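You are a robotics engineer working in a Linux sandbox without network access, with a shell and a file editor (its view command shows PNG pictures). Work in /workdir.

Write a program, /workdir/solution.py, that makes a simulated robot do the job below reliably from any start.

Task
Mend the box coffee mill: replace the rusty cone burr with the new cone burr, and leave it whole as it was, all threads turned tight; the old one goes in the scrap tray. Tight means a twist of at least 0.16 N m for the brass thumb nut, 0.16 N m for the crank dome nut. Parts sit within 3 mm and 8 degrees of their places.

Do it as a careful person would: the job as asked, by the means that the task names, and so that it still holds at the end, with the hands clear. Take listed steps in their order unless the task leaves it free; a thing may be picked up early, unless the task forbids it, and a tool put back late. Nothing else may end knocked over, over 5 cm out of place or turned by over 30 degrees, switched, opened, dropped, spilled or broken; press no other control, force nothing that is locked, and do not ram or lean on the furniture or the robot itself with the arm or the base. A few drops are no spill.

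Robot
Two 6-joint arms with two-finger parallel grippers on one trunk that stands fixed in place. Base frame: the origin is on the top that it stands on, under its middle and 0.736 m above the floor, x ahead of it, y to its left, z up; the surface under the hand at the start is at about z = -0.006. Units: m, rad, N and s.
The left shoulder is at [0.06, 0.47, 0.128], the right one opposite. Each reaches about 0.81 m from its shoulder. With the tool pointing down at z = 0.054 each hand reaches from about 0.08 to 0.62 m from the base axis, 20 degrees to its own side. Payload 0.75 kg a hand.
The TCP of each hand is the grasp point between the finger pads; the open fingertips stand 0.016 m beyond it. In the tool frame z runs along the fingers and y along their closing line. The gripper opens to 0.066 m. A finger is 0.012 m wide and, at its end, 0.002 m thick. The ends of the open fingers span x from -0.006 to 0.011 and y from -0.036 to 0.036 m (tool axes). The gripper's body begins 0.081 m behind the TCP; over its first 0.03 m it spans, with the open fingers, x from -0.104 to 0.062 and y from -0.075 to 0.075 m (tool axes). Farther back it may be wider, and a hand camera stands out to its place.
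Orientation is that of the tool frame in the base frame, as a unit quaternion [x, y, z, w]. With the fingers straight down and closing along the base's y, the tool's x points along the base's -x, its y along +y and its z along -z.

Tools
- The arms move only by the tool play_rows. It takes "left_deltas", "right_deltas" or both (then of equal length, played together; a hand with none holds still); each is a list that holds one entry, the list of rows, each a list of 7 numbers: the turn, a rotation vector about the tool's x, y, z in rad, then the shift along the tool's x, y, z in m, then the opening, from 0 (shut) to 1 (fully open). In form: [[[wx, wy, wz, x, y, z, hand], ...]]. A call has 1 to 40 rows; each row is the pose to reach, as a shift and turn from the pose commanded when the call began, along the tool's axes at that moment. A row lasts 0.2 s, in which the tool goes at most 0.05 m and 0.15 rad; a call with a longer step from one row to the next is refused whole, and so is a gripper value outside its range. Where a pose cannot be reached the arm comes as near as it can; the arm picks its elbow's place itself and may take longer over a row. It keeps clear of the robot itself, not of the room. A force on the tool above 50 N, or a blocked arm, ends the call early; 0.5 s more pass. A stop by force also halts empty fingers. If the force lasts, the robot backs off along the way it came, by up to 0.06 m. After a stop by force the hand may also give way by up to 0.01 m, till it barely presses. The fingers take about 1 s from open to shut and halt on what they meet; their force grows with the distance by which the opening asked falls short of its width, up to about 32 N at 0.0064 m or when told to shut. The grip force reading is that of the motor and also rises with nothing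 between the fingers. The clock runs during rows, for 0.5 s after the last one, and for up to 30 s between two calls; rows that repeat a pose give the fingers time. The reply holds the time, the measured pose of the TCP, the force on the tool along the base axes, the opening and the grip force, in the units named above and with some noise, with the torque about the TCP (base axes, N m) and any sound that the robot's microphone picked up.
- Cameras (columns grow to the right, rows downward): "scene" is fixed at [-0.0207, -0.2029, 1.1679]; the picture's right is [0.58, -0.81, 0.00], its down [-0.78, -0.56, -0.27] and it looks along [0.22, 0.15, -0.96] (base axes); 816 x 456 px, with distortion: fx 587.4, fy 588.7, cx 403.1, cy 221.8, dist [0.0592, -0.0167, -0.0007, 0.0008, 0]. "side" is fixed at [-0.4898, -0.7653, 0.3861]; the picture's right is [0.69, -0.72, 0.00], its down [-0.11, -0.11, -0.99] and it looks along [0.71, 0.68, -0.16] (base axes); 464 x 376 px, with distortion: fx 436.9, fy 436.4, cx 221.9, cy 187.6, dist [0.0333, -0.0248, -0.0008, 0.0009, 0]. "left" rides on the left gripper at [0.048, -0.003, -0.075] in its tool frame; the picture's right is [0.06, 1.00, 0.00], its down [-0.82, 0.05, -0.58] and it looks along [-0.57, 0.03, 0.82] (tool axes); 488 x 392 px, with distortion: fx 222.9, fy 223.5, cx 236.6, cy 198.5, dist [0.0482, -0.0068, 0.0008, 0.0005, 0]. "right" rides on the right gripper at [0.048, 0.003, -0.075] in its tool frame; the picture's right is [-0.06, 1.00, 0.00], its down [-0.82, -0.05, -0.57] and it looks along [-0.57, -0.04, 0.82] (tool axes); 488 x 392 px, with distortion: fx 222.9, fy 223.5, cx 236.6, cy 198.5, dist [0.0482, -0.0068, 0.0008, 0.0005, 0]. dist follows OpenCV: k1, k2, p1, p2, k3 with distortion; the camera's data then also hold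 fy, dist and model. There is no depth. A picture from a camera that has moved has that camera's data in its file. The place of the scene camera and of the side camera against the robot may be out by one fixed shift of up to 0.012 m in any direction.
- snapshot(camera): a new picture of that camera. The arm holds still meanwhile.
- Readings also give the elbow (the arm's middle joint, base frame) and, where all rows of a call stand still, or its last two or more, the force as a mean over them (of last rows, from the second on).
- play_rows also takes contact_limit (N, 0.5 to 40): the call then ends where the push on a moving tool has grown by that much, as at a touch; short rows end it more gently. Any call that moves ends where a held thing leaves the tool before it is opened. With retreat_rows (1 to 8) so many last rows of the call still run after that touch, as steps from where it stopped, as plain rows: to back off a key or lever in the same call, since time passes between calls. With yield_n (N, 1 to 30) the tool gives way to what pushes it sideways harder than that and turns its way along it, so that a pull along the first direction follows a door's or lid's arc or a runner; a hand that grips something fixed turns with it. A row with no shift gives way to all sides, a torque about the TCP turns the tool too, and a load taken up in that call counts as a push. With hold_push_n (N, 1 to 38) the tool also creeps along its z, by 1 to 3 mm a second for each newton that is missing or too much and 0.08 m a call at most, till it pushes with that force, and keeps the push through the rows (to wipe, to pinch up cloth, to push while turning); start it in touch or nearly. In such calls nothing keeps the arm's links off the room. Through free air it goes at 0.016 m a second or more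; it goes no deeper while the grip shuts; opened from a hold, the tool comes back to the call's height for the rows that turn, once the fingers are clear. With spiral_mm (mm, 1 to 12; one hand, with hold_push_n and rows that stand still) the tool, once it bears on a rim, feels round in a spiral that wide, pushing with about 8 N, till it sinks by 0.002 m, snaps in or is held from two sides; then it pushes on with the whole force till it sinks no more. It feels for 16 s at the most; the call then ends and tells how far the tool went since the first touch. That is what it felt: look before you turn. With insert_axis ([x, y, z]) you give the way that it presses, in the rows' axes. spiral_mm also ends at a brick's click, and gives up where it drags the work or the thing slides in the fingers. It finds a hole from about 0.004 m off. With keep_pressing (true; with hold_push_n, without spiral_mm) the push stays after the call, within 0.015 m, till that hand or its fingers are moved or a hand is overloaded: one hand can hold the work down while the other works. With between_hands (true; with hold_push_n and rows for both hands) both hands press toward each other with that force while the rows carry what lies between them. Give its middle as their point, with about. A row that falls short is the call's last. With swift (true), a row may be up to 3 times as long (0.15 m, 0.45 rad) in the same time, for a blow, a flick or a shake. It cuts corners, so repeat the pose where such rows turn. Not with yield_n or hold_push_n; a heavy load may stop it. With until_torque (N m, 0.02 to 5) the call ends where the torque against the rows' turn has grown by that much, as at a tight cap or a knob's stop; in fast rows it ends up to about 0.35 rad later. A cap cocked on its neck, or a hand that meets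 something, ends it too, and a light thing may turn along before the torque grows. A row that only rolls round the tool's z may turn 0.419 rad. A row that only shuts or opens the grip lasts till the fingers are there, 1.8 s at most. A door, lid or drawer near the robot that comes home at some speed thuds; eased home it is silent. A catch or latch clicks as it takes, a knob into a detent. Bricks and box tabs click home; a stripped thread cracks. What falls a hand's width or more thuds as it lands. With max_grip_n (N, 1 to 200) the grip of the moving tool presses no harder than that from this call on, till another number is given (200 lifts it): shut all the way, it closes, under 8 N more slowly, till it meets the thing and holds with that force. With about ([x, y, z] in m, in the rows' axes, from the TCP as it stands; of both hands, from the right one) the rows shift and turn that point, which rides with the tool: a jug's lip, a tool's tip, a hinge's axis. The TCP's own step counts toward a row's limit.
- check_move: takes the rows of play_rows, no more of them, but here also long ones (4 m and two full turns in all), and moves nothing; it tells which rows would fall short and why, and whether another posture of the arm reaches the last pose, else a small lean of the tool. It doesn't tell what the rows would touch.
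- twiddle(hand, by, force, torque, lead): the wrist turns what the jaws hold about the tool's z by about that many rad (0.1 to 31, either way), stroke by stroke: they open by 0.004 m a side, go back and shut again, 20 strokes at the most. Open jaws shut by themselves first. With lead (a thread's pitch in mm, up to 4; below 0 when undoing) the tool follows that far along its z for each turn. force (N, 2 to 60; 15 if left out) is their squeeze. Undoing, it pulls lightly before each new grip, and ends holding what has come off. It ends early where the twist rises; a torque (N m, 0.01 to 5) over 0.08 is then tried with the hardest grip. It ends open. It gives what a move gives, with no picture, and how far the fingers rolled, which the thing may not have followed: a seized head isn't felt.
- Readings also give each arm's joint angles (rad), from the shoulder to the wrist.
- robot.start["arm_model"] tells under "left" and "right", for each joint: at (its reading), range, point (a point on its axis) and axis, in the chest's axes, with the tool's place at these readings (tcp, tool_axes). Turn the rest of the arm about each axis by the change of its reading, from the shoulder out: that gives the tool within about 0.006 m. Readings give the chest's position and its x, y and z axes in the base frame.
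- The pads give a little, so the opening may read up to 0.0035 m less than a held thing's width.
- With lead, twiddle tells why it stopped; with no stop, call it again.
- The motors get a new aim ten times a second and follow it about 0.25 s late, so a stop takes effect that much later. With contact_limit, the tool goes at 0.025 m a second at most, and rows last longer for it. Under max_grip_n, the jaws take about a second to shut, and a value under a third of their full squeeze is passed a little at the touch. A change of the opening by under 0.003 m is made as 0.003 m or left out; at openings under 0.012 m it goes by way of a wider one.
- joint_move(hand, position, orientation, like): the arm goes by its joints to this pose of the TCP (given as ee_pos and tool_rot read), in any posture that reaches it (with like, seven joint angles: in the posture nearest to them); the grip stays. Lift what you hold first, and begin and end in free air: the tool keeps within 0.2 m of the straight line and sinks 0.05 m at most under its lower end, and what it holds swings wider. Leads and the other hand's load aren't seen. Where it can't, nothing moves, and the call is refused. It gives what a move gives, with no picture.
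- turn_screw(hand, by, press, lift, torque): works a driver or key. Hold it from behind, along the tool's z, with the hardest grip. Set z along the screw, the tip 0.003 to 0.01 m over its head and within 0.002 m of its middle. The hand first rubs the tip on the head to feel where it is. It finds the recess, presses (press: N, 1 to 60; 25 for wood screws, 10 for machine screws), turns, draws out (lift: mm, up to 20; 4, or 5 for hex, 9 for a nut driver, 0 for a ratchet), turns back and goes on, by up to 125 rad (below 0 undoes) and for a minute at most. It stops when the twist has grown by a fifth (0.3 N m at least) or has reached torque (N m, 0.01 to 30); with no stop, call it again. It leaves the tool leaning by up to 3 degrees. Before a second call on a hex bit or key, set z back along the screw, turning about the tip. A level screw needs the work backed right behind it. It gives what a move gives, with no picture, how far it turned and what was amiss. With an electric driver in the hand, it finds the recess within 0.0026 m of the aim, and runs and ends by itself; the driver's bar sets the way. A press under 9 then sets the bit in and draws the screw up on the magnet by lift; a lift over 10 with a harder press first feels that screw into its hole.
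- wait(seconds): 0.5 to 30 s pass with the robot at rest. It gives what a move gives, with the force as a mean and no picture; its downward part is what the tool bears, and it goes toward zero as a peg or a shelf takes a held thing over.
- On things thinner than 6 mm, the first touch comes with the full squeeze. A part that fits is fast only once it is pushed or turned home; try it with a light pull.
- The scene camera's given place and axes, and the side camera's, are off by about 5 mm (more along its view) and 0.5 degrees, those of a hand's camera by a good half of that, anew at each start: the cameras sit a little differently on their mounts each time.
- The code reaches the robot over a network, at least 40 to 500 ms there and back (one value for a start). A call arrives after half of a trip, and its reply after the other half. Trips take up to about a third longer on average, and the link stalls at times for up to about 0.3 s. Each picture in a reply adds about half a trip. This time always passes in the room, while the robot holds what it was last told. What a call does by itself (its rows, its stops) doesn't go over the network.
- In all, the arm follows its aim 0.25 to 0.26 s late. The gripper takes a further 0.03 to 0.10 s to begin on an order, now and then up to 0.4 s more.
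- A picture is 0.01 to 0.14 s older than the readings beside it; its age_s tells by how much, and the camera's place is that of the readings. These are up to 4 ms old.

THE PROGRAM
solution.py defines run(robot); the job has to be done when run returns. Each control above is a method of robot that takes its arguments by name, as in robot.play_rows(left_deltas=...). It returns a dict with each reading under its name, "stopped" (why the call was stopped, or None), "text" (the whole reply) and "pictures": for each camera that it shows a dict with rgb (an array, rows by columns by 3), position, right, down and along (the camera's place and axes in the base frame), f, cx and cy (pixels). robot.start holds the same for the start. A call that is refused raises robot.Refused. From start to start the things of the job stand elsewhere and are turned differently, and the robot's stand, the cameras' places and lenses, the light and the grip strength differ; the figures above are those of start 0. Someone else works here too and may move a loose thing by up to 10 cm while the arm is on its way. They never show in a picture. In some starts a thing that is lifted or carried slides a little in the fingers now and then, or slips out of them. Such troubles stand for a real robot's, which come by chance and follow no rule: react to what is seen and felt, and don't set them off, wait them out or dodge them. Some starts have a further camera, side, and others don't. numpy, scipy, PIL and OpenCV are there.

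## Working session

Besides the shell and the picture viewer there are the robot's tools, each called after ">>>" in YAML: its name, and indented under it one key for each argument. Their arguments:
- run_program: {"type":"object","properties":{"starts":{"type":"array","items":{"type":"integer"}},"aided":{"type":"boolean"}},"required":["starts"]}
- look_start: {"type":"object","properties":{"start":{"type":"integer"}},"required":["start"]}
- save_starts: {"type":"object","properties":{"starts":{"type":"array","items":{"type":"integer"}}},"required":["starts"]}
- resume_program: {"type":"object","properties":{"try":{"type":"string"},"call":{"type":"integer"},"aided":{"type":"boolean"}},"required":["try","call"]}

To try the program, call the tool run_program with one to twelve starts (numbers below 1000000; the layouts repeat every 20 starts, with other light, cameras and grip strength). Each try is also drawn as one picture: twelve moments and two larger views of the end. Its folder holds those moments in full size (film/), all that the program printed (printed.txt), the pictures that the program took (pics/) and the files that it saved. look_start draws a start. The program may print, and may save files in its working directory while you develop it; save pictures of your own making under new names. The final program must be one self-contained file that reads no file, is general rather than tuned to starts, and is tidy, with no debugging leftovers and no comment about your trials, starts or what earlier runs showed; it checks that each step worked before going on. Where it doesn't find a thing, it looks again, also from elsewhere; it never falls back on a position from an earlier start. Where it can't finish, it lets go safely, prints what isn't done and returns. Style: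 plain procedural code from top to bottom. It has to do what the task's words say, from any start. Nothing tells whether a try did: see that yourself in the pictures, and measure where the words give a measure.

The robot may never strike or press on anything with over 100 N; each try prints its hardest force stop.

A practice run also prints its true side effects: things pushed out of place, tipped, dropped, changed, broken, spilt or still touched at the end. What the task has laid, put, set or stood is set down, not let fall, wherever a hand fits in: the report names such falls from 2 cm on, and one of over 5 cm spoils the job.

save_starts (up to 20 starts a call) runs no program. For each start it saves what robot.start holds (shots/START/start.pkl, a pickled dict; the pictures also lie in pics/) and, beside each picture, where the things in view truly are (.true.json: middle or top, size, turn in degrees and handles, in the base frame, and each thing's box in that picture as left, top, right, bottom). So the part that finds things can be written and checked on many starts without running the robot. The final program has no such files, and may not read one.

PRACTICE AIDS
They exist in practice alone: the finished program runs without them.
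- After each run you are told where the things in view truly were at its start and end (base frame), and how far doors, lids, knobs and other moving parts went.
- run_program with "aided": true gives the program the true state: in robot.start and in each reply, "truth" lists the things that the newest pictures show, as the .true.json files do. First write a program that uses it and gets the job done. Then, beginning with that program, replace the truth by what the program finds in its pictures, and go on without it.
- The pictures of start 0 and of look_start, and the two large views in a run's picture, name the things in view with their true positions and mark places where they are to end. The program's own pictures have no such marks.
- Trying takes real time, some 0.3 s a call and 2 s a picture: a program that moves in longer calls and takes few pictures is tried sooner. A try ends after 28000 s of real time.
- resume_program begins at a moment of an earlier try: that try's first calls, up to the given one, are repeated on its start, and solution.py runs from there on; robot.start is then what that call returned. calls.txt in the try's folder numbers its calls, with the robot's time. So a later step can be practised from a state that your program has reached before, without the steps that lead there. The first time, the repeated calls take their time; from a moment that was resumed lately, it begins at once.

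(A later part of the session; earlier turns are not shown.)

```bash
cd /workdir; cat src/60_find.py src/70_plan.py
```

```text
# ---------------------------------------------------------------- finding things on the table

CELL = 2 * MM
GRID = np.stack(np.meshgrid(np.arange(-0.16, 0.68, CELL), np.arange(-0.7, 0.8, CELL), indexing="ij"), -1)

# The round patch that gives a thing away from above: stuff, radius, place (mm), and the turns to try (degrees).
PATCHES = {
    "mill": (WOOD, 80, (0, 0, 70), range(0, 360, 15)),
    "tray": (BLUE, 48, (0, 0, 15), range(0, 180, 20)),
    "rusty burr": (RUST, 15, (0, 0, 18), [0]),
    "new burr": (MIRROR, 15, (0, 0, 14), [0]),
    "ring burr": (MIRROR, 26, (0, 0, 11), [0]),
    "hopper": (RED, 39, (0, 0, 47), range(0, 180, 15)),
    "near thumb nut": (BRASS, 13, (0, 0, 10), [0]),
    "far thumb nut": (BRASS, 13, (0, 0, 10), [0]),
    "crank": (BEECH, 13, (90, 0, 28), range(0, 360, 15)),
    "dome nut": (MIRROR, 13, (0, 0, 9), [0]),
}


def cell_of(points):
    index = np.round((np.asarray(points)[..., :2] - GRID[0, 0]) / CELL).astype(int)
    return tuple(np.moveaxis(np.clip(index, 0, np.array(GRID.shape[:2]) - 1), -1, 0))


def blurred(cells, radius):
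    return cv2.GaussianBlur(cells.astype(np.float32), (0, 0), radius / CELL)


def distance_to(cells):
    return cv2.distanceTransform((~cells).astype(np.uint8), cv2.DIST_L2, 5) * CELL


def from_above(w, pic, height):
    """The tones of a picture laid out on a level above the table, and the cells that it shows."""
    level = np.full(GRID.shape[:2], where(w, "table")[2, 3] + height)
    points = apply(inv(where(w, pic["camera"])), np.dstack([GRID, level]))
    uv = project(pic, points).astype(np.float32)
    hidden = cv2.remap(pic["hidden"], uv, None, cv2.INTER_NEAREST, borderValue=1)
    colour = cv2.remap(pic["soft"], uv, None, cv2.INTER_LINEAR, borderMode=cv2.BORDER_REPLICATE)
    return tones(colour), (hidden == 0) & (points[..., 2] > 0.03)


def bare_table(w, pic):
    """The cells where a picture shows nothing but the table (smooth regions of its tone), and that tone."""
    tone, shown = from_above(w, pic, 0)
    steepness = np.linalg.norm(np.gradient(blurred(tone * (3, 3, 1), 2.5 * MM), axis=(0, 1)), axis=(0, 3))
    eye = where(w, pic["camera"])[:2, 3] if w.parent[pic["camera"]] else (0.15, 0)
    near = shown & (np.linalg.norm(GRID - eye, axis=2) < 0.3)
    smooth = shown & (steepness < 0.01 + 2 * np.percentile(steepness[near], 30))
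    usual = np.median(tone[near & smooth & (likeness(tone, ROOM) > 0.5)], axis=0)
    count, labels, stats, _ = cv2.connectedComponentsWithStats((distance_to(~smooth) > 5 * MM).astype(np.uint8))
    regions = [i for i in range(1, count) if stats[i, cv2.CC_STAT_AREA] > 2000
               and (np.abs(np.median(tone[labels == i], axis=0) - usual) < (0.025, 0.025, 0.45)).all()]
    return distance_to(np.isin(labels, regions)) < 7 * MM, usual


def bulky(bare):
    """The cells under large things, which are taken to be tall too."""
    return distance_to(distance_to(bare) > 0.062) < 0.064


def stuff_toward(w, pic, cells, height):
    """Which known stuff a camera sees toward some cells of a level above the table."""
    to_camera = inv(where(w, pic["camera"]))
    known = [solid for name in located(w) for solid in placed(w.shapes[name], to_camera @ where(w, name), w.scale)]
    rays = apply(to_camera @ where(w, "table"), np.c_[GRID[cells], np.full(cells.sum(), height)])
    stuff = np.full(cells.shape, ROOM)
    stuff[cells] = cast(known, rays[:, :2] / rays[:, 2:])[1]
    return stuff


def level_under(w, name, spots):
    """How far above the table a thing would rest: a part may have fallen on the mill's top."""
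    if name not in SEATS:
        return np.zeros(spots.shape[:-1])
    mill = where(w, "mill")
    return 0.092 * w.scale * (np.abs((spots - mill[:2, 3]) @ mill[:2, :2]).max(-1) < 0.075 * w.scale)


def patch_merit(w, pic, name, level):
    """How much each cell of the table or of the mill's top looks like a lone patch of a thing's stuff and size."""
    stuff, radius, place, _ = PATCHES[name]
    height = level + place[2] * MM * (stuff != MIRROR)
    tone, shown = from_above(w, pic, height)
    bare, usual = bare_table(w, pic)
    if name in SEATS:
        known = stuff_toward(w, pic, level_under(w, name, GRID) > 0 if level else shown & ~bare, height)
        shown &= distance_to(~np.isin(known, (ROOM, WOOD if level else BLUE))) > 4 * MM
    if level:
        bare = ~shown | (likeness(tone, WOOD) > 0.5)

    def around(cells, distance):
        shifts = np.round(distance * MM / CELL * np.exp(1j * np.arange(0, 360, 15) * DEG))
        return np.mean([np.roll(cells, (int(s.real), int(s.imag)), (0, 1)) for s in shifts], axis=0)

    if stuff == MIRROR:
        tinge = tone - usual * (0.6, 0.6, 1)
        grey = (np.abs(tinge) < (0.06, 0.08, 1.1 if name == "ring burr" else 0.6)).all(2)
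        creamy = blurred(tinge @ (1, 1, 0.15), 5 * MM) > 0.055
        merit = blurred(grey & ~creamy & shown & ~bare, 0.7 * radius * MM) ** 2
        lone = np.where(bare, 1, 0.6 * ~shown)
        return merit * np.maximum(around(lone, radius + 16), 0.8 * around(lone, radius + 28))
    suits = np.maximum(likeness(tone, stuff), likeness(tone, RED) * (name == "mill"))
    merit = blurred(suits * shown * ~bare, 0.6 * radius * MM)
    return merit * (1 - 0.8 * around(merit, 1.9 * radius)) * (blurred(bare, 0.08) > 0.1)


def likely_places(w, pic, name, region):
    """Where a picture may show a thing, with the merits of these places, the best first."""
    levels = level_under(w, name, GRID)
    merit = sum(patch_merit(w, pic, name, level) * region * (levels == level) for level in np.unique(levels))
    places, least = [], max(0.15, 0.5 * merit.max())
    while len(places) < 4 and merit.max() > least:
        best = np.unravel_index(merit.argmax(), merit.shape)
        places.append((merit[best], GRID[best]))
        merit[np.linalg.norm(GRID - GRID[best], axis=2) < 2 * PATCHES[name][1] * MM] = 0
    return places


def ways_to_rest(name):
    return [(tilt * DEG, height * MM) for tilt, height in [(0, 0), *TUMBLED.get(name, [])]]


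def nearest_rest(name, T):
    return min(ways_to_rest(name), key=lambda rest: abs(rest[0] - tilt_of(T)))


def stand(w, name, T, sigmas):
    """Notes that a thing rests under the pose T, and as like it as may be."""
    tilt, height = nearest_rest(name, T)
    height = where(w, "table")[2, 3] + level_under(w, name, T[:2, 3]) + height * w.scale
    attach(w, name, "table", raised(tipped(T, tilt), height - T[2, 3]), sigmas)


def poses_at(name, spot):
    """The poses to try for a thing whose patch is at a spot."""
    _, _, place, turns = PATCHES[name]
    return [upright((*spot[:2], 0), turn * DEG) @ pose(turn=(tilt, 0, 0)) @ pose(-np.array(place) * MM)
            for tilt, _ in ways_to_rest(name) for turn in (range(0, 360, 15) if abs(np.sin(tilt)) > 0.1 else turns)]


def sighting(w, pic, name, T):
    """The share of its outline that a thing shows, and its pose, if it rests at about T."""
    guess = imagined(w)
    stand(guess, name, T, doubt(0, 6, 3 if name in NUTS else 6, 0))
    seen = match(guess, pic, name)
    learn(guess, *seen.update)
    return seen.share, where(guess, name)


def blotchiness(w, pic, name, T, spot):
    """How much the tones round a spot vary within each face of a round part at T, and within its background."""
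    to_camera = inv(where(w, pic["camera"]))
    middle = apply(to_camera, spot)
    steps = np.linspace(-1.5, 1.5, 80) * PATCHES[name][1] * MM
    xy = (middle[:2] + np.stack(np.meshgrid(steps, steps), -1)) / middle[2]
    tone = tones(cv2.remap(pic["soft"], to_pixels(pic, xy).astype(np.float32), None, cv2.INTER_LINEAR)) * (3, 3, 1)
    xy, tone = xy.reshape(-1, 2), tone.reshape(-1, 3)
    depth, stuff = cast(placed(w.shapes[name], to_camera @ T, w.scale), xy)
    x, y, z = apply(inv(to_camera @ T), np.c_[xy, np.ones(len(xy))] * depth[:, None]).T / (MM * w.scale)
    hits = np.c_[np.hypot(x, y), z]
    detours = [np.linalg.norm(hits - a, axis=1) + np.linalg.norm(hits - b, axis=1) - np.linalg.norm(a - b)
               for solid in w.shapes[name] for a, b in zip(solid["profile"], solid["profile"][1:])]
    faces = (np.argmin(detours, axis=0) + 1) * (stuff != ROOM)
    return 1e-6 + sum(tone[faces == face].var(0).sum() * np.mean(faces == face) for face in np.unique(faces))


def sightings(w, pic, name, places):
    """Poses in which a picture may show a thing, with their merits, the best first."""
    found = []
    for merit, spot in places:
        share, T = max((sighting(w, pic, name, T) for T in poses_at(name, spot)),
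                       key=lambda pair: pair[0] * (0.9 if tilt_of(pair[1]) > 0.1 else 1))
        found.append((merit * share, T))
    return sorted(found, key=lambda pair: -pair[0])


# ---------------------------------------------------------------- choosing hands, grips and places

PUT_BACK_UNTURNED = ("ring burr", "hopper", "crank")
KNOB = np.array([90, 0, 27]) * MM  # of the crank
STROKE = 1.6  # rad that the wrist rolls in one stroke on a nut
MAST = np.array([(0.013 - 0.32 * z, 0, z, 0.04) for z in np.arange(0, 0.6, 0.02)] + [(0, 0, 0.06, 0.055)])
CLUTTER_HEIGHT = 0.08
OVERHANG = 0.08  # how far a sill or a shelf may stand out over the table

# In millimetres: the middle of the grip, the opening on the way there, the width
# that the fingers close on, and how far above its seat the part is clear of the mill.
GRIPS = {part: SimpleNamespace(at=np.array(at) * MM, opening=opening * MM, width=width * MM, clear=clear * MM)
         for part, at, opening, width, clear in [
    ("dome nut", (0, 0, 9), 36, 23.5, 10.2),
    ("crank", (0, 0, 6.5), 44, 21.3, 22.2),
    ("near thumb nut", (0, 0, 9.5), 34, 23.5, 11.7),
    ("far thumb nut", (0, 0, 9.5), 34, 23.5, 11.7),
    ("hopper", (-34.6, 0, 56.4), 20, 4, 96),
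    ("ring burr", (0, 0, 13), 66, 50, 92.2),
    ("rusty burr", (0, 0, 25), 40, 21.3, 92.2),
    ("new burr", (0, 0, 25), 40, 21.3, 92.2)]}


def has_fallen_over(w, part):
    return tilt_of(where(w, part)) > 45 * DEG


def ways_to_grip(w, part, anyhow=False):
    """Tool poses in the part's frame. What has fallen over is taken aslant, to be turned up on the way.
    To get a part out of a tight corner, it may be taken anyhow."""
    at, tilt, beyond, skews = GRIPS[part].at, round(tilt_of(where(w, part)) / DEG), 0, [0]
    sides = {"hopper": [(-90, 13), (90, -13)], "crank": [(0, 0), (180, 0)]}.get(part, [(0, 0)])
    leans = [0] if part in (*NUTS, "crank") else [0, 10, -10, 20]
    if has_fallen_over(w, part):
        leans = [tilt - lean for lean in (0, 20, 30, 40)] + [lean - tilt for lean in (0, 20, 30, 40, 50)]
        beyond = 4 * MM
        if part == "crank":
            at, sides = KNOB, [(-90, 0), (90, 0)]
        elif part in NUTS:
            at = at - (0, 0, 1.5 * MM)
    if anyhow:
        leans = [plumb + lean for plumb in {tilt, -tilt} for lean in (0, 18, -18, 33, -33)]
        skews = [0] if part == "hopper" else [0, 15, -15, 30, -30]
    from_pads = pose((-1.5 * MM, 0, 4 * MM - TIP))
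    return [upright(at * w.scale, heading * DEG)
            @ pointing_down((beyond * np.sign(ahead), 0, 0), 0, ahead * DEG, aside * DEG)
            @ upright((0, 0, 0), skew * DEG) @ from_pads
            for heading, aside in sides for ahead in leans for skew in skews]


def stance(w, part, grasp):
    """The pose, as upright as the grasp allows, in which to put a part down on the table."""
    tilt, height = next(rest for rest in ways_to_rest(part) if lean_of(grasp) - rest[0] < 56 * DEG)
    lean = min(lean_of(grasp) - tilt, 40 * DEG)
    return pose((0, 0, where(w, "table")[2, 3] + height * w.scale), twist(tipped(grasp, np.pi - lean) @ inv(grasp))[:3])


def turns_round(count):
    return [upright((0, 0, 0), 2 * np.pi * i / count) for i in range(count)]


def symmetries(part):
    return turns_round({"hopper": 2, "crank": 1}.get(part, 24))


def map_table(w, pic):
    """Notes how far each cell is from anything at all, from unknown things, and from tall unknown things."""
    bare, _ = bare_table(w, pic)
    unknown = ~bare & (distance_to(stuff_toward(w, pic, ~bare, 0) != ROOM) > 0.022)
    outline = cv2.convexHull(cv2.findNonZero(bare.astype(np.uint8)))
    beyond = cv2.fillConvexPoly(np.zeros(bare.shape, np.uint8), outline, 1) == 0
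    beyond[-1] = True
    w.by_wall = distance_to(beyond & (GRID[..., 0] > 0.25)) < OVERHANG
    tall = bulky(~unknown) | w.by_wall
    w.room = np.minimum(distance_to(~bare), distance_to(beyond) - OVERHANG)
    w.to_unknown, w.to_tall = distance_to(unknown), distance_to(tall) - distance_to(~tall)


def gap_to_things(w, balls, part):
    """How far balls stay from all known things but one part."""
    gap = np.ones(balls.shape[:-1])
    for name in located(w):
        if name != part:
            for solid, _, back in placed(w.shapes[name], where(w, name), w.scale):
                points = apply(back, balls[..., :3])
                if "profile" in solid:
                    points[..., 0], points[..., 1] = np.hypot(points[..., 0], points[..., 1]), 0
                outside = points - np.clip(points, solid["low"], solid["high"])
                gap = np.minimum(gap, np.linalg.norm(outside, axis=-1) * MM * w.scale)
    return gap - balls[..., 3]


def clearance(w, balls, part):
    """The same, but also from the camera's mast and from unknown things."""
    centres, cells = balls[..., :3], cell_of(balls)
    gap = (np.linalg.norm(centres[..., None, :] - MAST[:, :3], axis=-1) - MAST[:, 3]).min(-1)
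    gap = np.minimum(gap, w.to_tall[cells] + 0.1 * centres[..., 2])
    gap = np.minimum(gap, np.hypot(w.to_unknown[cells], np.maximum(centres[..., 2] - CLUTTER_HEIGHT, 0)))
    return np.minimum(gap - balls[..., 3], gap_to_things(w, balls, part))


def crowding(w, balls, part):
    return np.exp(1.5 - np.maximum(clearance(w, balls, part), -0.05) / 0.015).sum(-1)


def awkwardness(w, hand, part, at, grasp):
    """The cost of holding a part at a pose, with the lift and the twists that go with that."""
    tools, arm = [at @ grasp], w.arms[hand]
    if lean_of(tools[0]) > 52 * DEG:
        return np.inf
    if at[2, 3] > 0.05:
        tools.append(raised(at, GRIPS[part].clear * w.scale) @ grasp)
        if part in (*NUTS, "new burr"):
            tools += [at @ upright((0, 0, 0), side * STROKE / 2) @ grasp for side in (-1, 1)]
    elif lean_of(tools[0]) > ASLANT:
        tools.append(drawn_back(tools[0], 0.08))
        tools.append(raised(tipped(tools[1], np.pi - ASLANT), 0.16))
    costs, q = [], None
    for T in tools:
        q, lean = posture(arm, T, q)
        strain = 0.5 * lean / DEG + 6 * max(0.9 - q[2], 0) + 3 * lean_of(T)
        strain += 0.1 * q[5] ** 2 + 100 * max(abs(q[5]) - 2.7, 0) + 3 * max(lean_of(T) / DEG - 41, 0)
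        balls = hand_balls(T, GRIPS[part].opening)
        if at[2, 3] < 0.05:
            gaps = np.minimum(gap_to_things(w, balls, part), balls[:, 2] - where(w, "table")[2, 3])
            strain += 30 * np.maximum(5 - gaps / MM, 0).max()
        if lean_of(T) > ASLANT or tilt_of(at) > 45 * DEG:
            balls = np.vstack([balls, np.c_[forward(arm, q)[2][3:5], [0.045] * 2]])
            strain += 150 * (clearance(w, balls[6:], part).min() < -3 * MM) + 100 * (q[2] < 0.8)
        costs.append(strain + crowding(w, balls, part))
    return np.mean(costs)


def is_hemmed_in(w, part):
    grasps = [turn @ way for way in ways_to_grip(w, part) for turn in symmetries(part)]
    return all(awkwardness(w, hand, part, where(w, part), grasp) > 30 for hand in HANDS for grasp in grasps)


def grasps_needed(at, grasp):
    """A grasp and, for a part that is not upright at that pose, those that can turn it further."""
    T = at @ grasp
    leans = (-40 * DEG, 40 * DEG) if tilt_of(at) > 45 * DEG else ()
    return [grasp] + [inv(at) @ pointing_down(T[:3, 3], heading_of(T), lean) for lean in leans]


def free_spots(w, hand, part, grasp):
    """A few of the roomiest poses on the table for a part that the hand holds."""
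    arm, spots = w.arms[hand], GRID[::8, ::8][w.room[::8, ::8] > 0.02]
    out = spots - arm.points[0, :2]
    near = (np.abs(np.linalg.norm(out, axis=1) - 0.36) < 0.14) & (spots[:, 0] > 0.08 - 0.4 * np.abs(spots[:, 1]))
    spots, out = np.c_[spots[near], np.zeros((near.sum(), 2))], out[near]
    detour = 3 * np.linalg.norm(spots[:, :2] - where(w, "mill")[:2, 3], axis=1)
    detour += ((np.linalg.norm(out, axis=1) - 0.36) / 0.07) ** 2
    length, radius = {"hopper": ((-0.05, 0.05), 0.055), "crank": ((0, 0.09), 0.015),
                      "ring burr": ((0, 0), 0.028)}.get(part, ((0, 0), 0.015))
    best = []
    for turn in turns_round(12) if len(spots) else []:
        at = turn @ stance(w, part, grasp)
        footprint = spots[:, None] + np.c_[apply(at, np.outer(np.linspace(*length, 4), (1, 0, 0))), [radius] * 4]
        room = np.minimum(w.room[cell_of(footprint)] - radius, clearance(w, footprint, part)).min(1)
        balls = np.vstack([hand_balls(at @ needed, GRIPS[part].opening) for needed in grasps_needed(at, grasp)])
        cost = np.exp(3 - room / 0.015) + crowding(w, spots[:, None] + balls, part)
        cost += detour + 0.3 * wrap(np.arctan2(out[:, 1], out[:, 0]) - heading_of(at @ grasp)) ** 2
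        best.append((cost.min() + tilt_of(at) / DEG, pose(spots[cost.argmin(), :3]) @ at))
    return sorted(best, key=lambda pair: pair[0])[:3]


def best_goal(w, hand, part, grasp, place):
    """The cheapest pose, with its cost, in which to put a part on the "mill", the "tray" or the "table"."""
    if place == "table":
        goals = free_spots(w, hand, part, grasp)
    else:
        middle = seat_of(w, part) if place == "mill" else raised(where(w, "tray"), 3.5 * MM)
        goals = [(0, middle @ turn) for turn in turns_round(1 if part in PUT_BACK_UNTURNED else 24)]
    costs = [(extra + sum(awkwardness(w, hand, part, at, needed) for needed in grasps_needed(at, grasp)), at)
             for extra, at in goals]
    return min(costs, key=lambda pair: pair[0], default=(np.inf, None))


def choose_grip(w, part, place):
    """The hand and the grasp that suit both where a part is and where it is to go.
    What has been tried before counts as worse."""
    ways, options = ways_to_grip(w, part, place == w.parent[part] == "table" and is_hemmed_in(w, part)), []
    for hand in HANDS:
        for number, way in enumerate(ways):
            choice = part, place, hand, number
            picks = sorted([(awkwardness(w, hand, part, where(w, part), turn @ way), turn @ way)
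                            for turn in symmetries(part)], key=lambda pair: pair[0])
            for here, grasp in picks if place == "mill" and part in PUT_BACK_UNTURNED else picks[:1]:
                cost = (here + best_goal(w, hand, part, grasp, place)[0]) * 1.2 ** w.tried.count(choice)
                options.append((cost + 2 * sum(old[:3] == choice[:3] for old in w.tried), hand, grasp, choice))
    cost, hand, grasp, choice = min(options, key=lambda option: option[0])
    L("plan", part, place, hand, f"cost {cost:.1f} other {min(o[0] for o in options if o[1] != hand):.1f} heading {heading_of(where(w, part) @ grasp)/DEG:.0f} lean {180-tilt_of(grasp)/DEG:.0f}", posture(w.arms[hand], where(w, part) @ grasp))  #DEV
    if not np.isfinite(cost):
        raise Trouble(f"neither hand can take the {part} to the {place}")
    w.tried.append(choice)
    return hand, grasp
```

```bash
cd /workdir; cat src/80_work.py
```

```text
# ---------------------------------------------------------------- keeping an eye on things

LOOK_FROM = {"mill": 0.27, "tray": 0.17, "hopper": 0.19}  # heights of the hand that show large things whole

# The heights over their seats at which parts may catch on the way down.
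LEDGES = {"new burr": 0.0698, "rusty burr": 0.0698, "hopper": 0.0417, "crank": 0.01}


def see(w, pic, name, least=0.18):
    """Measures a thing, allowing for the ways in which it may have moved."""
    if w.parent[name] == "table":
        creep, jump = doubt(0, 0.7, 1, 0), doubt(0, 8, 8, 0)
    elif w.parent[name] in HANDS:
        creep, jump = doubt(0.2, 0.3, 0.15, 0.15), doubt(6, 4, 3, 3)
        if "burr" in name and on_pin(w, name):
            jump = doubt(0.5, 0, 1.5, 3)
    else:
        creep, jump = doubt(0, 0, 0, 0.7), doubt(0, 0, 0, 4) if name in NUTS else doubt(6, 5, 2, 4)
    return track(w, pic, name, creep, jump, least)


def look(w, hand, *names):
    """Measures things in a new picture from a hand; they must all be where they are thought to be."""
    pic = snapshot(w, hand)
    for name in names:
        if not see(w, pic, name):
            raise Trouble(f"the {name} is not where it was expected")
    return pic


def watched(w, part):
    """What has to be measured to know where a part is."""
    return ["mill"] * (w.parent[part] == "mill") + [part] * (part not in w.seated)


def look_at(w, point, distance, lean=0.0):
    """Takes a picture of a point with the hand and from the side that suit it, preferring a fresh view."""
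    def cost(view):
        hand, T = view
        apart = [np.linalg.norm((T - old)[:3, 3] + 0.05 * (T - old)[:3, 0]) for old in w.views]
        detour = 30 * np.linalg.norm(T[:2, 3] - point[:2]) + 60 * (lean - lean_of(T))
        return awkwardness(w, hand, "ring burr", np.eye(4), T) + detour + 8 * np.exp(-np.array(apart) / 0.06).sum()

    views = [(hand, pointing_down(point, heading * DEG, ahead) @ pose((back, 0, -distance)))
             for hand in HANDS for heading in range(0, 360, 20) for ahead, back in ((lean, 0.02), (0, 0.4 * distance))]
    hand, T = min(views, key=cost)
    w.views = w.views[-5:] + [T]
    w.arms[hand].opening = 1.0
    travel(w, hand, T)
    return snapshot(w, hand)


def overview(w):
    for hand in HANDS:
        if np.linalg.norm(where(w, hand)[:3, 3] - REST[hand][:3, 3]) > 0.04:
            travel(w, hand, REST[hand])
    pic = snapshot(w, "scene")
    map_table(w, pic)
    return pic


def search_pictures(w):
    """The view from above first, then the hands' views of the mill and of the table all round."""
    yield overview(w)
    for _ in range(3 * ("mill" in located(w))):
        yield look_at(w, where(w, "mill")[:3, 3], LOOK_FROM["mill"])
    for x, y in [(0.22, -0.28), (0.1, -0.18), (0.36, -0.1), (0.36, 0.1), (0.1, 0.18), (0.28, 0.3)]:
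        yield look_at(w, np.array([x, y, 0]), 0.31)


def measure_tray(w, pic):
    """Tries trays of several lengths and widths on a picture, and keeps the best fit at the table's height."""
    def merit(size):
        w.shapes["tray"] = tray_shape(*np.array(size) / w.scale)
        seen = match(w, pic, "tray")
        return seen.share - 20 * abs(seen.update[2][5])

    merit(max([(x, y)[::way] for x in range(49, 59, 2) for y in range(38, 48, 2) for way in (1, -1)], key=merit))


def way_it_lies(w, name, spot):
    """Tells from low views how a round part lies, which hardly shows from above; gives the last view too.
    From so low all faces of a nut mirror the room, and on the dome nut only the stronger edges tell."""
    all_alike = [dict(solid, stuff=SHAPES[name][0]["stuff"]) for solid in SHAPES[name]]
    merits = 1
    for count in range(5):
        pic, guess = look_at(w, spot, 0.06, 30 * DEG), imagined(w)
        guess.shapes = {**w.shapes, name: all_alike}
        judged = dict(pic, faint=60) if name == "dome nut" else pic
        shares, poses = map(np.array, zip(*[sighting(guess, judged, name, T) for T in poses_at(name, spot)]))
        merits *= shares + 0.01
        if name != "dome nut":
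            merits /= [blotchiness(w, pic, name, T, spot) * (1.15 if tilt_of(T) > 0.1 else 1) for T in poses]
        best = poses[merits.argmax()]
        rivals = merits[poses[:, :3, 2] @ best[:3, 2] < 0.5]
        L("lies", fmt(best), f"{merits.max() / rivals.max():.2f} view {heading_of(w.views[-1])/DEG:.0f} {lean_of(w.views[-1])/DEG:.0f}", T_(name))  #DEV
        if count and merits.max() > 1.6 * rivals.max():
            break
    return best, pic


def shows(w, pic, name, least):
    """Tells whether a picture shows a thing where it is thought to be; if not, its place is unknown again."""
    if not track(w, pic, name, np.zeros(6), np.zeros(6), least):
        del w.parent[name]
    return name in w.parent


def rests_at(w, pic, name, T):
    """Tells whether a picture shows a thing resting at about T, and if so notes that."""
    stand(w, name, T, doubt(0, 3, 10, 0 if name == "mill" else 2))
    if name == "tray":
        measure_tray(w, pic)
    return shows(w, pic, name, 0.4 if name in ("mill", *NUTS) else 0.35 if name == "new burr" else 0.3)


def confirm(w, name, T, region, last):
    """Looks from close by at a thing that was sighted at T; tells whether it is there.
    One that looks the same both ways round is taken to have turned least since it was last seen.
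    The new burr has no colour of its own, so it has to show in one more view."""
    patch = np.array(PATCHES[name][2]) * MM
    spot = apply(T, patch)[:2]
    pic = look_at(w, np.r_[T[:2, 3], level_under(w, name, spot)], LOOK_FROM.get(name, 0.14))
    places = likely_places(w, pic, name, region & (np.linalg.norm(GRID - spot, axis=2) < 0.13)) + [(0.4, spot)]
    for _, T in sightings(w, pic, name, places)[:2]:
        if last is not None and name in ("mill", "hopper") and np.cos(yaw_of(T) - yaw_of(last)) < 0:
            T = T @ upright((0, 0, 0), np.pi)
        if rests_at(w, pic, name, T):
            break
    else:
        return False
    if name in ROUND and (last is not None or has_fallen_over(w, name)):
        T, pic = way_it_lies(w, name, apply(where(w, name), patch))
        if not rests_at(w, pic, name, T):
            return False
    return name != "new burr" or shows(w, look_at(w, where(w, name)[:3, 3], 0.12, 30 * DEG), name, 0.3)


def find(w, name):
    """Looks for a thing where it was last, and then all over the table."""
    if name in located(w):
        w.last_seen[name] = where(w, name)
        del w.parent[name]
    region = (np.linalg.norm(GRID, axis=2) > 0.06) & (GRID[..., 0] > -0.4 * np.abs(GRID[..., 1]))
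    for other in located(w):
        if name in SEATS and other != "tray":
            region &= np.linalg.norm(GRID - where(w, other)[:2, 3], axis=2) > 0.025
    last = w.last_seen.get(name)
    if last is not None and name in SEATS and confirm(w, name, last, region, last):
        return
    for pic in search_pictures(w):
        for merit, T in sightings(w, pic, name, likely_places(w, pic, name, region & ~w.by_wall)):
            L("sighting", name, f"{merit:.2f}", fmt(T))  #DEV
            if merit > 0.1 and confirm(w, name, T, region, last):
                if pic["camera"] == "scene camera":
                    see(w, pic, name, 0.3)
                return
    raise Lost(f"the {name} is nowhere to be seen")


def survey(w):
    """Calibrates the cameras and the arms, and finds the mill, the tray and the new burr."""
    overview(w)
    for hand in HANDS:
        calibrate_camera(w, hand)
    find(w, "mill")
    for hand, side in zip(HANDS, (-1, 1)):
        for heading in side * np.array([0.5, 1.25, 2.0]):
            travel(w, hand, pointing_down(where(w, "mill")[:3, 3], heading) @ pose((0.04, 0, -0.26)))
            see(w, snapshot(w, hand), "mill")
    w.mill_place = where(w, "mill")
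    for name in ("tray", "new burr"):
        find(w, name)
    overview(w)


# ---------------------------------------------------------------- taking and leaving parts

def offset(w, part):
    """Where a part is, from its seat."""
    return where(w, part)[:3, 3] - seat_of(w, part)[:3, 3]


def turn_of(w, part):
    return yaw_of(inv(seat_of(w, part)) @ where(w, part))


def on_pin(w, part, margin=0.0):
    miss = offset(w, part)
    return np.hypot(*miss[:2]) < 0.012 and miss[2] < GRIPS[part].clear * w.scale + margin


def see_on_pin(w, pic, part, turn, heights, least=0.22):
    """Finds at which of several heights over its seat a part rests; tells whether it shows there."""
    def share(height):
        at = raised(seat_of(w, part), height) @ upright((0, 0, 0), turn)
        attach(w, part, "mill", at, doubt(1.5, 3, 1, 1.5))
        return match(w, pic, part).share

    share(max(heights, key=share))
    return see(w, pic, part, least)


def close_in(w, hand, T):
    """Brings the fingertips to about a millimetre from where they are with the tool at T."""
    for leeway in np.linspace(1, 2, 7) * MM:
        miss = apply(T, (0, 0, TIP)) - apply(where(w, hand), (0, 0, TIP))
        if miss[2] > 2 * leeway or miss[2] < -0.02:
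            move(w, hand, drawn_back(T, 0.015))
            move(w, hand, T, 0.006)
        elif max(np.hypot(*miss[:2]), -miss[2] / 1.5) > leeway or abs(yaw_of(inv(T) @ where(w, hand))) > 3 * DEG:
            nudge(w, hand, T, (0, 0, TIP), level=leeway * (2 if miss[2] > 0 else 1.5))
        else:
            return
        if w.arms[hand].push > 22:
            raise Trouble(f"the {hand} hand has come down on something")
    if np.linalg.norm(miss) > 5 * MM:
        raise Trouble(f"the {hand} hand does not get to its place")


def reach_for(w, hand, part, grasp):
    """Puts the open fingers round a part, looking at it on the way."""
    w.arms[hand].opening = GRIPS[part].opening / FULL_OPENING
    travel(w, hand, drawn_back(where(w, part) @ grasp, 0.08))
    look(w, hand, *watched(w, part))
    move(w, hand, drawn_back(where(w, part) @ grasp, 0.035))
    look(w, hand, *watched(w, part))
    close_in(w, hand, where(w, part) @ grasp)
    look(w, hand, *watched(w, part))
    close_in(w, hand, where(w, part) @ grasp)


def take_hold(w, hand, part):
    if abs(grip(w, hand, 0) - GRIPS[part].width * w.scale) > 3 * MM:
        raise Trouble(f"the fingers did not close on the {part}")
    attach(w, part, hand, where(w, part), doubt(1, 2, 1.5, 1))
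    w.arms[hand].holds = part
    look(w, hand, part)


def let_go(w, hand, part, place):
    """Opens the fingers, draws back, and makes sure that the part stands."""
    at = where(w, part)
    grip(w, hand, GRIPS[part].opening)
    w.arms[hand].holds = None
    attach(w, part, "table", tipped(at, nearest_rest(part, at)[0]), doubt(0, 2, 2, 2))
    move(w, hand, drawn_back(where(w, hand), 0.04), 0.012)
    if place != "mill":
        look(w, hand, part)
    elif not see_on_pin(w, look(w, hand, "mill"), part, turn_of(w, part), [0, offset(w, part)[2]]):
        raise Trouble(f"the {part} has not stayed on the mill")


def holding(w, part, T):
    """The tool's pose that puts the held part at T."""
    return T @ inv(w.local[part])


def over_seat(w, part, height, turn):
    return holding(w, part, raised(seat_of(w, part), height) @ upright((0, 0, 0), turn))


def easy_turn(w, hand, part):
    """The turn of a held part that takes off the twist that the hand feels."""
    return turn_of(w, part) + (0.6 if "burr" in part else 0.3) * w.arms[hand].twist


def pushing(w, hand, force=3):
    return dict(hold_push_n=force, insert_axis=(-where(w, hand)[2, :3]).tolist())


def lift_off(w, hand, part):
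    """Draws a part up off its pin in stages, and puts it back if it sticks or the mill comes along."""
    seat, start, top = seat_of(w, part), offset(w, part)[2], GRIPS[part].clear * w.scale + 0.008
    for _ in range(6 if part in NUTS else 11):
        height, turn = offset(w, part)[2], easy_turn(w, hand, part)
        if height > top - 0.004:
            return
        move(w, hand, over_seat(w, part, min(height + 0.008 + 0.6 * (height - start), top + 0.004), turn), 0.006)
        pic, guess = snapshot(w, hand), imagined(w)
        track(guess, pic, "mill", doubt(2, 1, 3, 5), doubt(5, 3, 6, 10))
        moved = seat_of(guess, part)
        if (moved - seat_of(w, part))[2, 3] > 4 * MM or np.hypot(*(moved - seat)[:2, 3]) > 9 * MM:
            break
        see(w, pic, "mill")
    move(w, hand, over_seat(w, part, start, turn), 0.004)
    let_go(w, hand, part, "mill")
    raise Trouble(f"the {part} sticks on the mill")


def set_down(w, hand, part, place):
    """Stands the held part on the table or in the tray."""
    _, goal = best_goal(w, hand, part, inv(w.local[part]), place)
    if goal is None:
        raise Trouble(f"there is no room for the {part}")
    travel(w, hand, holding(w, part, raised(goal, 0.09)))
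    sure = see(w, snapshot(w, hand), part)
    if place == "tray":
        look(w, hand, "tray")
        goal = upright(where(w, "tray")[:3, 3] + (0, 0, 3.5 * MM), yaw_of(goal))
    move(w, hand, holding(w, part, raised(goal, 0.025)))
    if sure:
        move(w, hand, holding(w, part, raised(goal, 3 * MM)), 0.006)
    ease(w, hand)
    in_place(w, hand, [(0, 0)] * (5 if sure else 25), **pushing(w, hand))
    let_go(w, hand, part, place)


def line_up(w, hand, part, height, turn, within=0.7 * MM):
    """Brings a held part down to a height over its seat, and into line with it."""
    move(w, hand, over_seat(w, part, height, turn), 0.006)
    for _ in range(6):
        look(w, hand, "mill", part)
        miss = offset(w, part)
        askew = abs(wrap(turn_of(w, part) - turn)) * 0.075 * (part == "hopper")
        if np.hypot(*miss[:2]) + askew / 2 < within:
            return
        nudge(w, hand, over_seat(w, part, min(height, miss[2]), turn), w.local[part][:3, 3], level=2.5 * MM)


def bear_down(w, hand, part, turn):
    """Bears lightly on a part while steering and twisting it; gives its height over its seat."""
    nudge(w, hand, over_seat(w, part, offset(w, part)[2], turn), w.local[part][:3, 3], bearing=True)
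    L("BEAR", f"{w.arms[hand].twist:.2f}")  #DEV
    look(w, hand, "mill", part)
    return offset(w, part)[2]


def get_past_ledge(w, hand, part, turn):
    """Starts the hopper on its studs, or twists the cone until it drops onto the spindle's square."""
    ledge, square = LEDGES[part] * w.scale, part == "new burr"
    middles = [33, 11, -11, -33, -22, 0, 22, 44, 28, 6, -16, -38] if square else [0] * 4
    twists = [12, 12, 4, -4, -12, -7] if square else [0, 0, 0, 0.5, -0.5, 0]
    for middle in turn + np.array(middles) * DEG:
        line_up(w, hand, part, ledge + 0.015, middle, 1.5 * MM if square else 3 * MM)
        line_up(w, hand, part, ledge + 3.5 * MM, middle)
        caught = False
        for aim in middle + np.array(twists) * DEG:
            height = bear_down(w, hand, part, easy_turn(w, hand, part) if caught else aim)
            if height < ledge - (2 if square else 4) * MM:
                return
            caught = square and abs(w.arms[hand].twist) > 0.13
        move(w, hand, raised(where(w, hand), 0.012))
    raise Trouble(f"the {part} does not go on")


def feel_for_pin(w, hand, part, turn):
    """Lets the hand feel round until a nut is on its thread, or the crank on its square.
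    The crank often goes on with a straight push, so that comes first."""
    top = GRIPS[part].clear * w.scale
    hover, depth = (top + 8 * MM, 5 * MM) if part == "crank" else (top + 4 * MM, top - 2 * MM)
    height = hover
    for spiral in [{}] * (part == "crank") + [dict(spiral_mm=width) for width in (3, 3, 4, 4, 5)]:
        line_up(w, hand, part, height, turn)
        ease(w, hand)
        in_place(w, hand, [(0, 0)] * (2 if spiral else 18), **spiral, **pushing(w, hand, 4))
        look(w, hand, "mill", part)
        if 3 * MM < np.hypot(*offset(w, part)[:2]) < 0.01:
            bear_down(w, hand, part, turn)
        miss = offset(w, part)
        if miss[2] > top - 2 * MM or np.hypot(*miss[:2]) > 4 * MM:
            move(w, hand, raised(where(w, hand), top + 0.02 - miss[2]))
            height = hover
        elif miss[2] > depth:
            height = miss[2] + 4 * MM
        else:
            return
    raise Trouble(f"the {part} does not go on")


def bring_over(w, hand, part):
    """Carries the held part to above its pin; gives the turn that it is to have there.
    From the top of the spindle little of the mill shows but the hopper, so that counts as seated again."""
    turn = yaw_of(inv(seat_of(w, part)) @ best_goal(w, hand, part, inv(w.local[part]), "mill")[1])
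    travel(w, hand, over_seat(w, part, GRIPS[part].clear * w.scale + 0.025, turn))
    pic = look(w, hand, "mill", part)
    if part in ("crank", "dome nut"):
        attach(w, "hopper", "mill", seat_of(w, "hopper"), doubt(0.2, 0.5, 1, 1))
        see(w, pic, "hopper")
        w.seated.add("hopper")
    return turn


def slide_on(w, hand, part, turn):
    """Threads a burr or the hopper over the spindle and takes it down to its seat."""
    def aim():
        return easy_turn(w, hand, part) if part == "new burr" else turn

    line_up(w, hand, part, GRIPS[part].clear * w.scale + 4 * MM, turn, (1.2 if part == "new burr" else 3) * MM)
    if part in LEDGES:
        get_past_ledge(w, hand, part, turn)
    line_up(w, hand, part, (0.018 if part == "hopper" else 0.034) * w.scale, aim(), 2 * MM)
    line_up(w, hand, part, 4 * MM, aim(), MM)
    for _ in range(5):
        if bear_down(w, hand, part, aim()) < 1.8 * MM:
            break
    if offset(w, part)[2] > 0.015:
        raise Trouble(f"the {part} does not slide down")


# ---------------------------------------------------------------- nuts

SNUG, FIRM, TIGHT = 0.08, 0.15, 0.22  # N m as read, which includes the friction of the wrist
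DROOP = pose((0, 0, MM), (0, 5 * DEG, 0))  # how the crank hangs while its nut is loose


def round_nut(w, part, grasp, sense):
    """The tool's pose at the start of a stroke; sense is 1 to do a nut up and -1 to undo it."""
    return upright(seat_of(w, part)[:3, 3], yaw_of(where(w, part))) @ grasp @ pose(turn=(0, 0, -sense * STROKE / 2))


def spin_nut(w, hand, part, grasp, sense, **options):
    """Gives a nut three quick strokes; tells whether a stop on torque cut them short.
    The strokes drag the mill a little, so the fingers close a bit to the side where it belongs."""
    aim = round_nut(w, part, grasp, sense)
    strayed = aim[:3, 1] @ ((where(w, "mill") - w.mill_place) @ SEATS[part])[:3, 3]
    close_in(w, hand, aim @ pose((0.7 * MM, np.clip(-0.12 * strayed, -1.5 * MM, 1.5 * MM), 0)))
    angles = np.linspace(0, sense * STROKE, 5)
    stroke = [(angle, 0) for angle in angles] + [(angle, GRIPS[part].opening) for angle in angles[::-1]]
    stiff = in_place(w, hand, stroke * 3, **options)
    if stiff:
        grip(w, hand, GRIPS[part].opening)
    look(w, hand, "mill", part)
    return stiff


def is_tight(twists):
    """Single readings are noisy, so it takes several that are well over the mark."""
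    return np.maximum(np.array(twists) - TIGHT, 0).sum() > 0.28


def wring_nut(w, hand, part, grasp, sense, earlier=()):
    """Turns a nut in small steps, pressing down so that the mill stays put, until it is
    tight or the fingers begin to slide off; gives the twists that it has taken so far."""
    close_in(w, hand, round_nut(w, part, grasp, sense))
    grip(w, hand, 0)
    press(w, hand)
    start, twists = where(w, hand), list(earlier)
    for _ in range(8):
        in_place(w, hand, [(sense * (0.07 if part == "dome nut" else 0.13), 0)] * 4)
        twists.append(w.arms[hand].twist)
        if is_tight(twists) or np.hypot(*(where(w, hand) - start)[:2, 3]) > 4 * MM:
            break
    L("twists", 0, np.array([0] + twists[len(earlier):]) * 100)  #DEV
    ease(w, hand)
    grip(w, hand, GRIPS[part].opening)
    look(w, hand, "mill", part)
    return twists


def undo_nut(w, hand, part, grasp):
    """Turns a nut until it no longer rises."""
    attach(w, part, "mill", where(w, part), doubt(0, 0, 0, 1))
    if all(np.mean(wring_nut(w, hand, part, grasp, -1)[-3:]) < -FIRM for _ in range(4)):
        raise Trouble(f"the {part} does not come loose")
    if "crank" in w.seated:
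        attach(w, "crank", "mill", seat_of(w, "crank") @ DROOP, doubt(3, 5, 1, 1))
    heights = [0, 0, 0]
    for _ in range(20):
        spin_nut(w, hand, part, grasp, -1)
        heights.append(offset(w, part)[2])
        if heights[-1] > 3 * MM and heights[-1] - heights[-4] < 0.7 * MM:
            move(w, hand, raised(where(w, part) @ grasp, 0.015))
            close_in(w, hand, where(w, part) @ grasp)
            return
    raise Trouble(f"the {part} does not come undone")


def do_up_nut(w, hand, part):
    """Starts the nut that the hand has set on its thread, runs it down and tightens it."""
    grasp = ways_to_grip(w, part)[0]
    on_thread = raised(upright(seat_of(w, part)[:3, 3], heading_of(where(w, hand))), offset(w, part)[2])
    in_place(w, hand, [(STROKE / 4, 0), (STROKE / 2, 0)], **pushing(w, hand))
    grip(w, hand, GRIPS[part].opening)
    w.arms[hand].holds = None
    attach(w, part, "mill", on_thread, doubt(0, 0, 0, 2))
    look(w, hand, "mill", part)
    twists = [0]
    for _ in range(30):
        stiff = max(twists[-3:]) > FIRM or spin_nut(w, hand, part, grasp, 1, until_torque=SNUG)
        twists = wring_nut(w, hand, part, grasp, 1, twists) if stiff and offset(w, part)[2] < 2.5 * MM else [0]
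        if is_tight(twists):
            return
    raise Trouble(f"the {part} does not do up")
```

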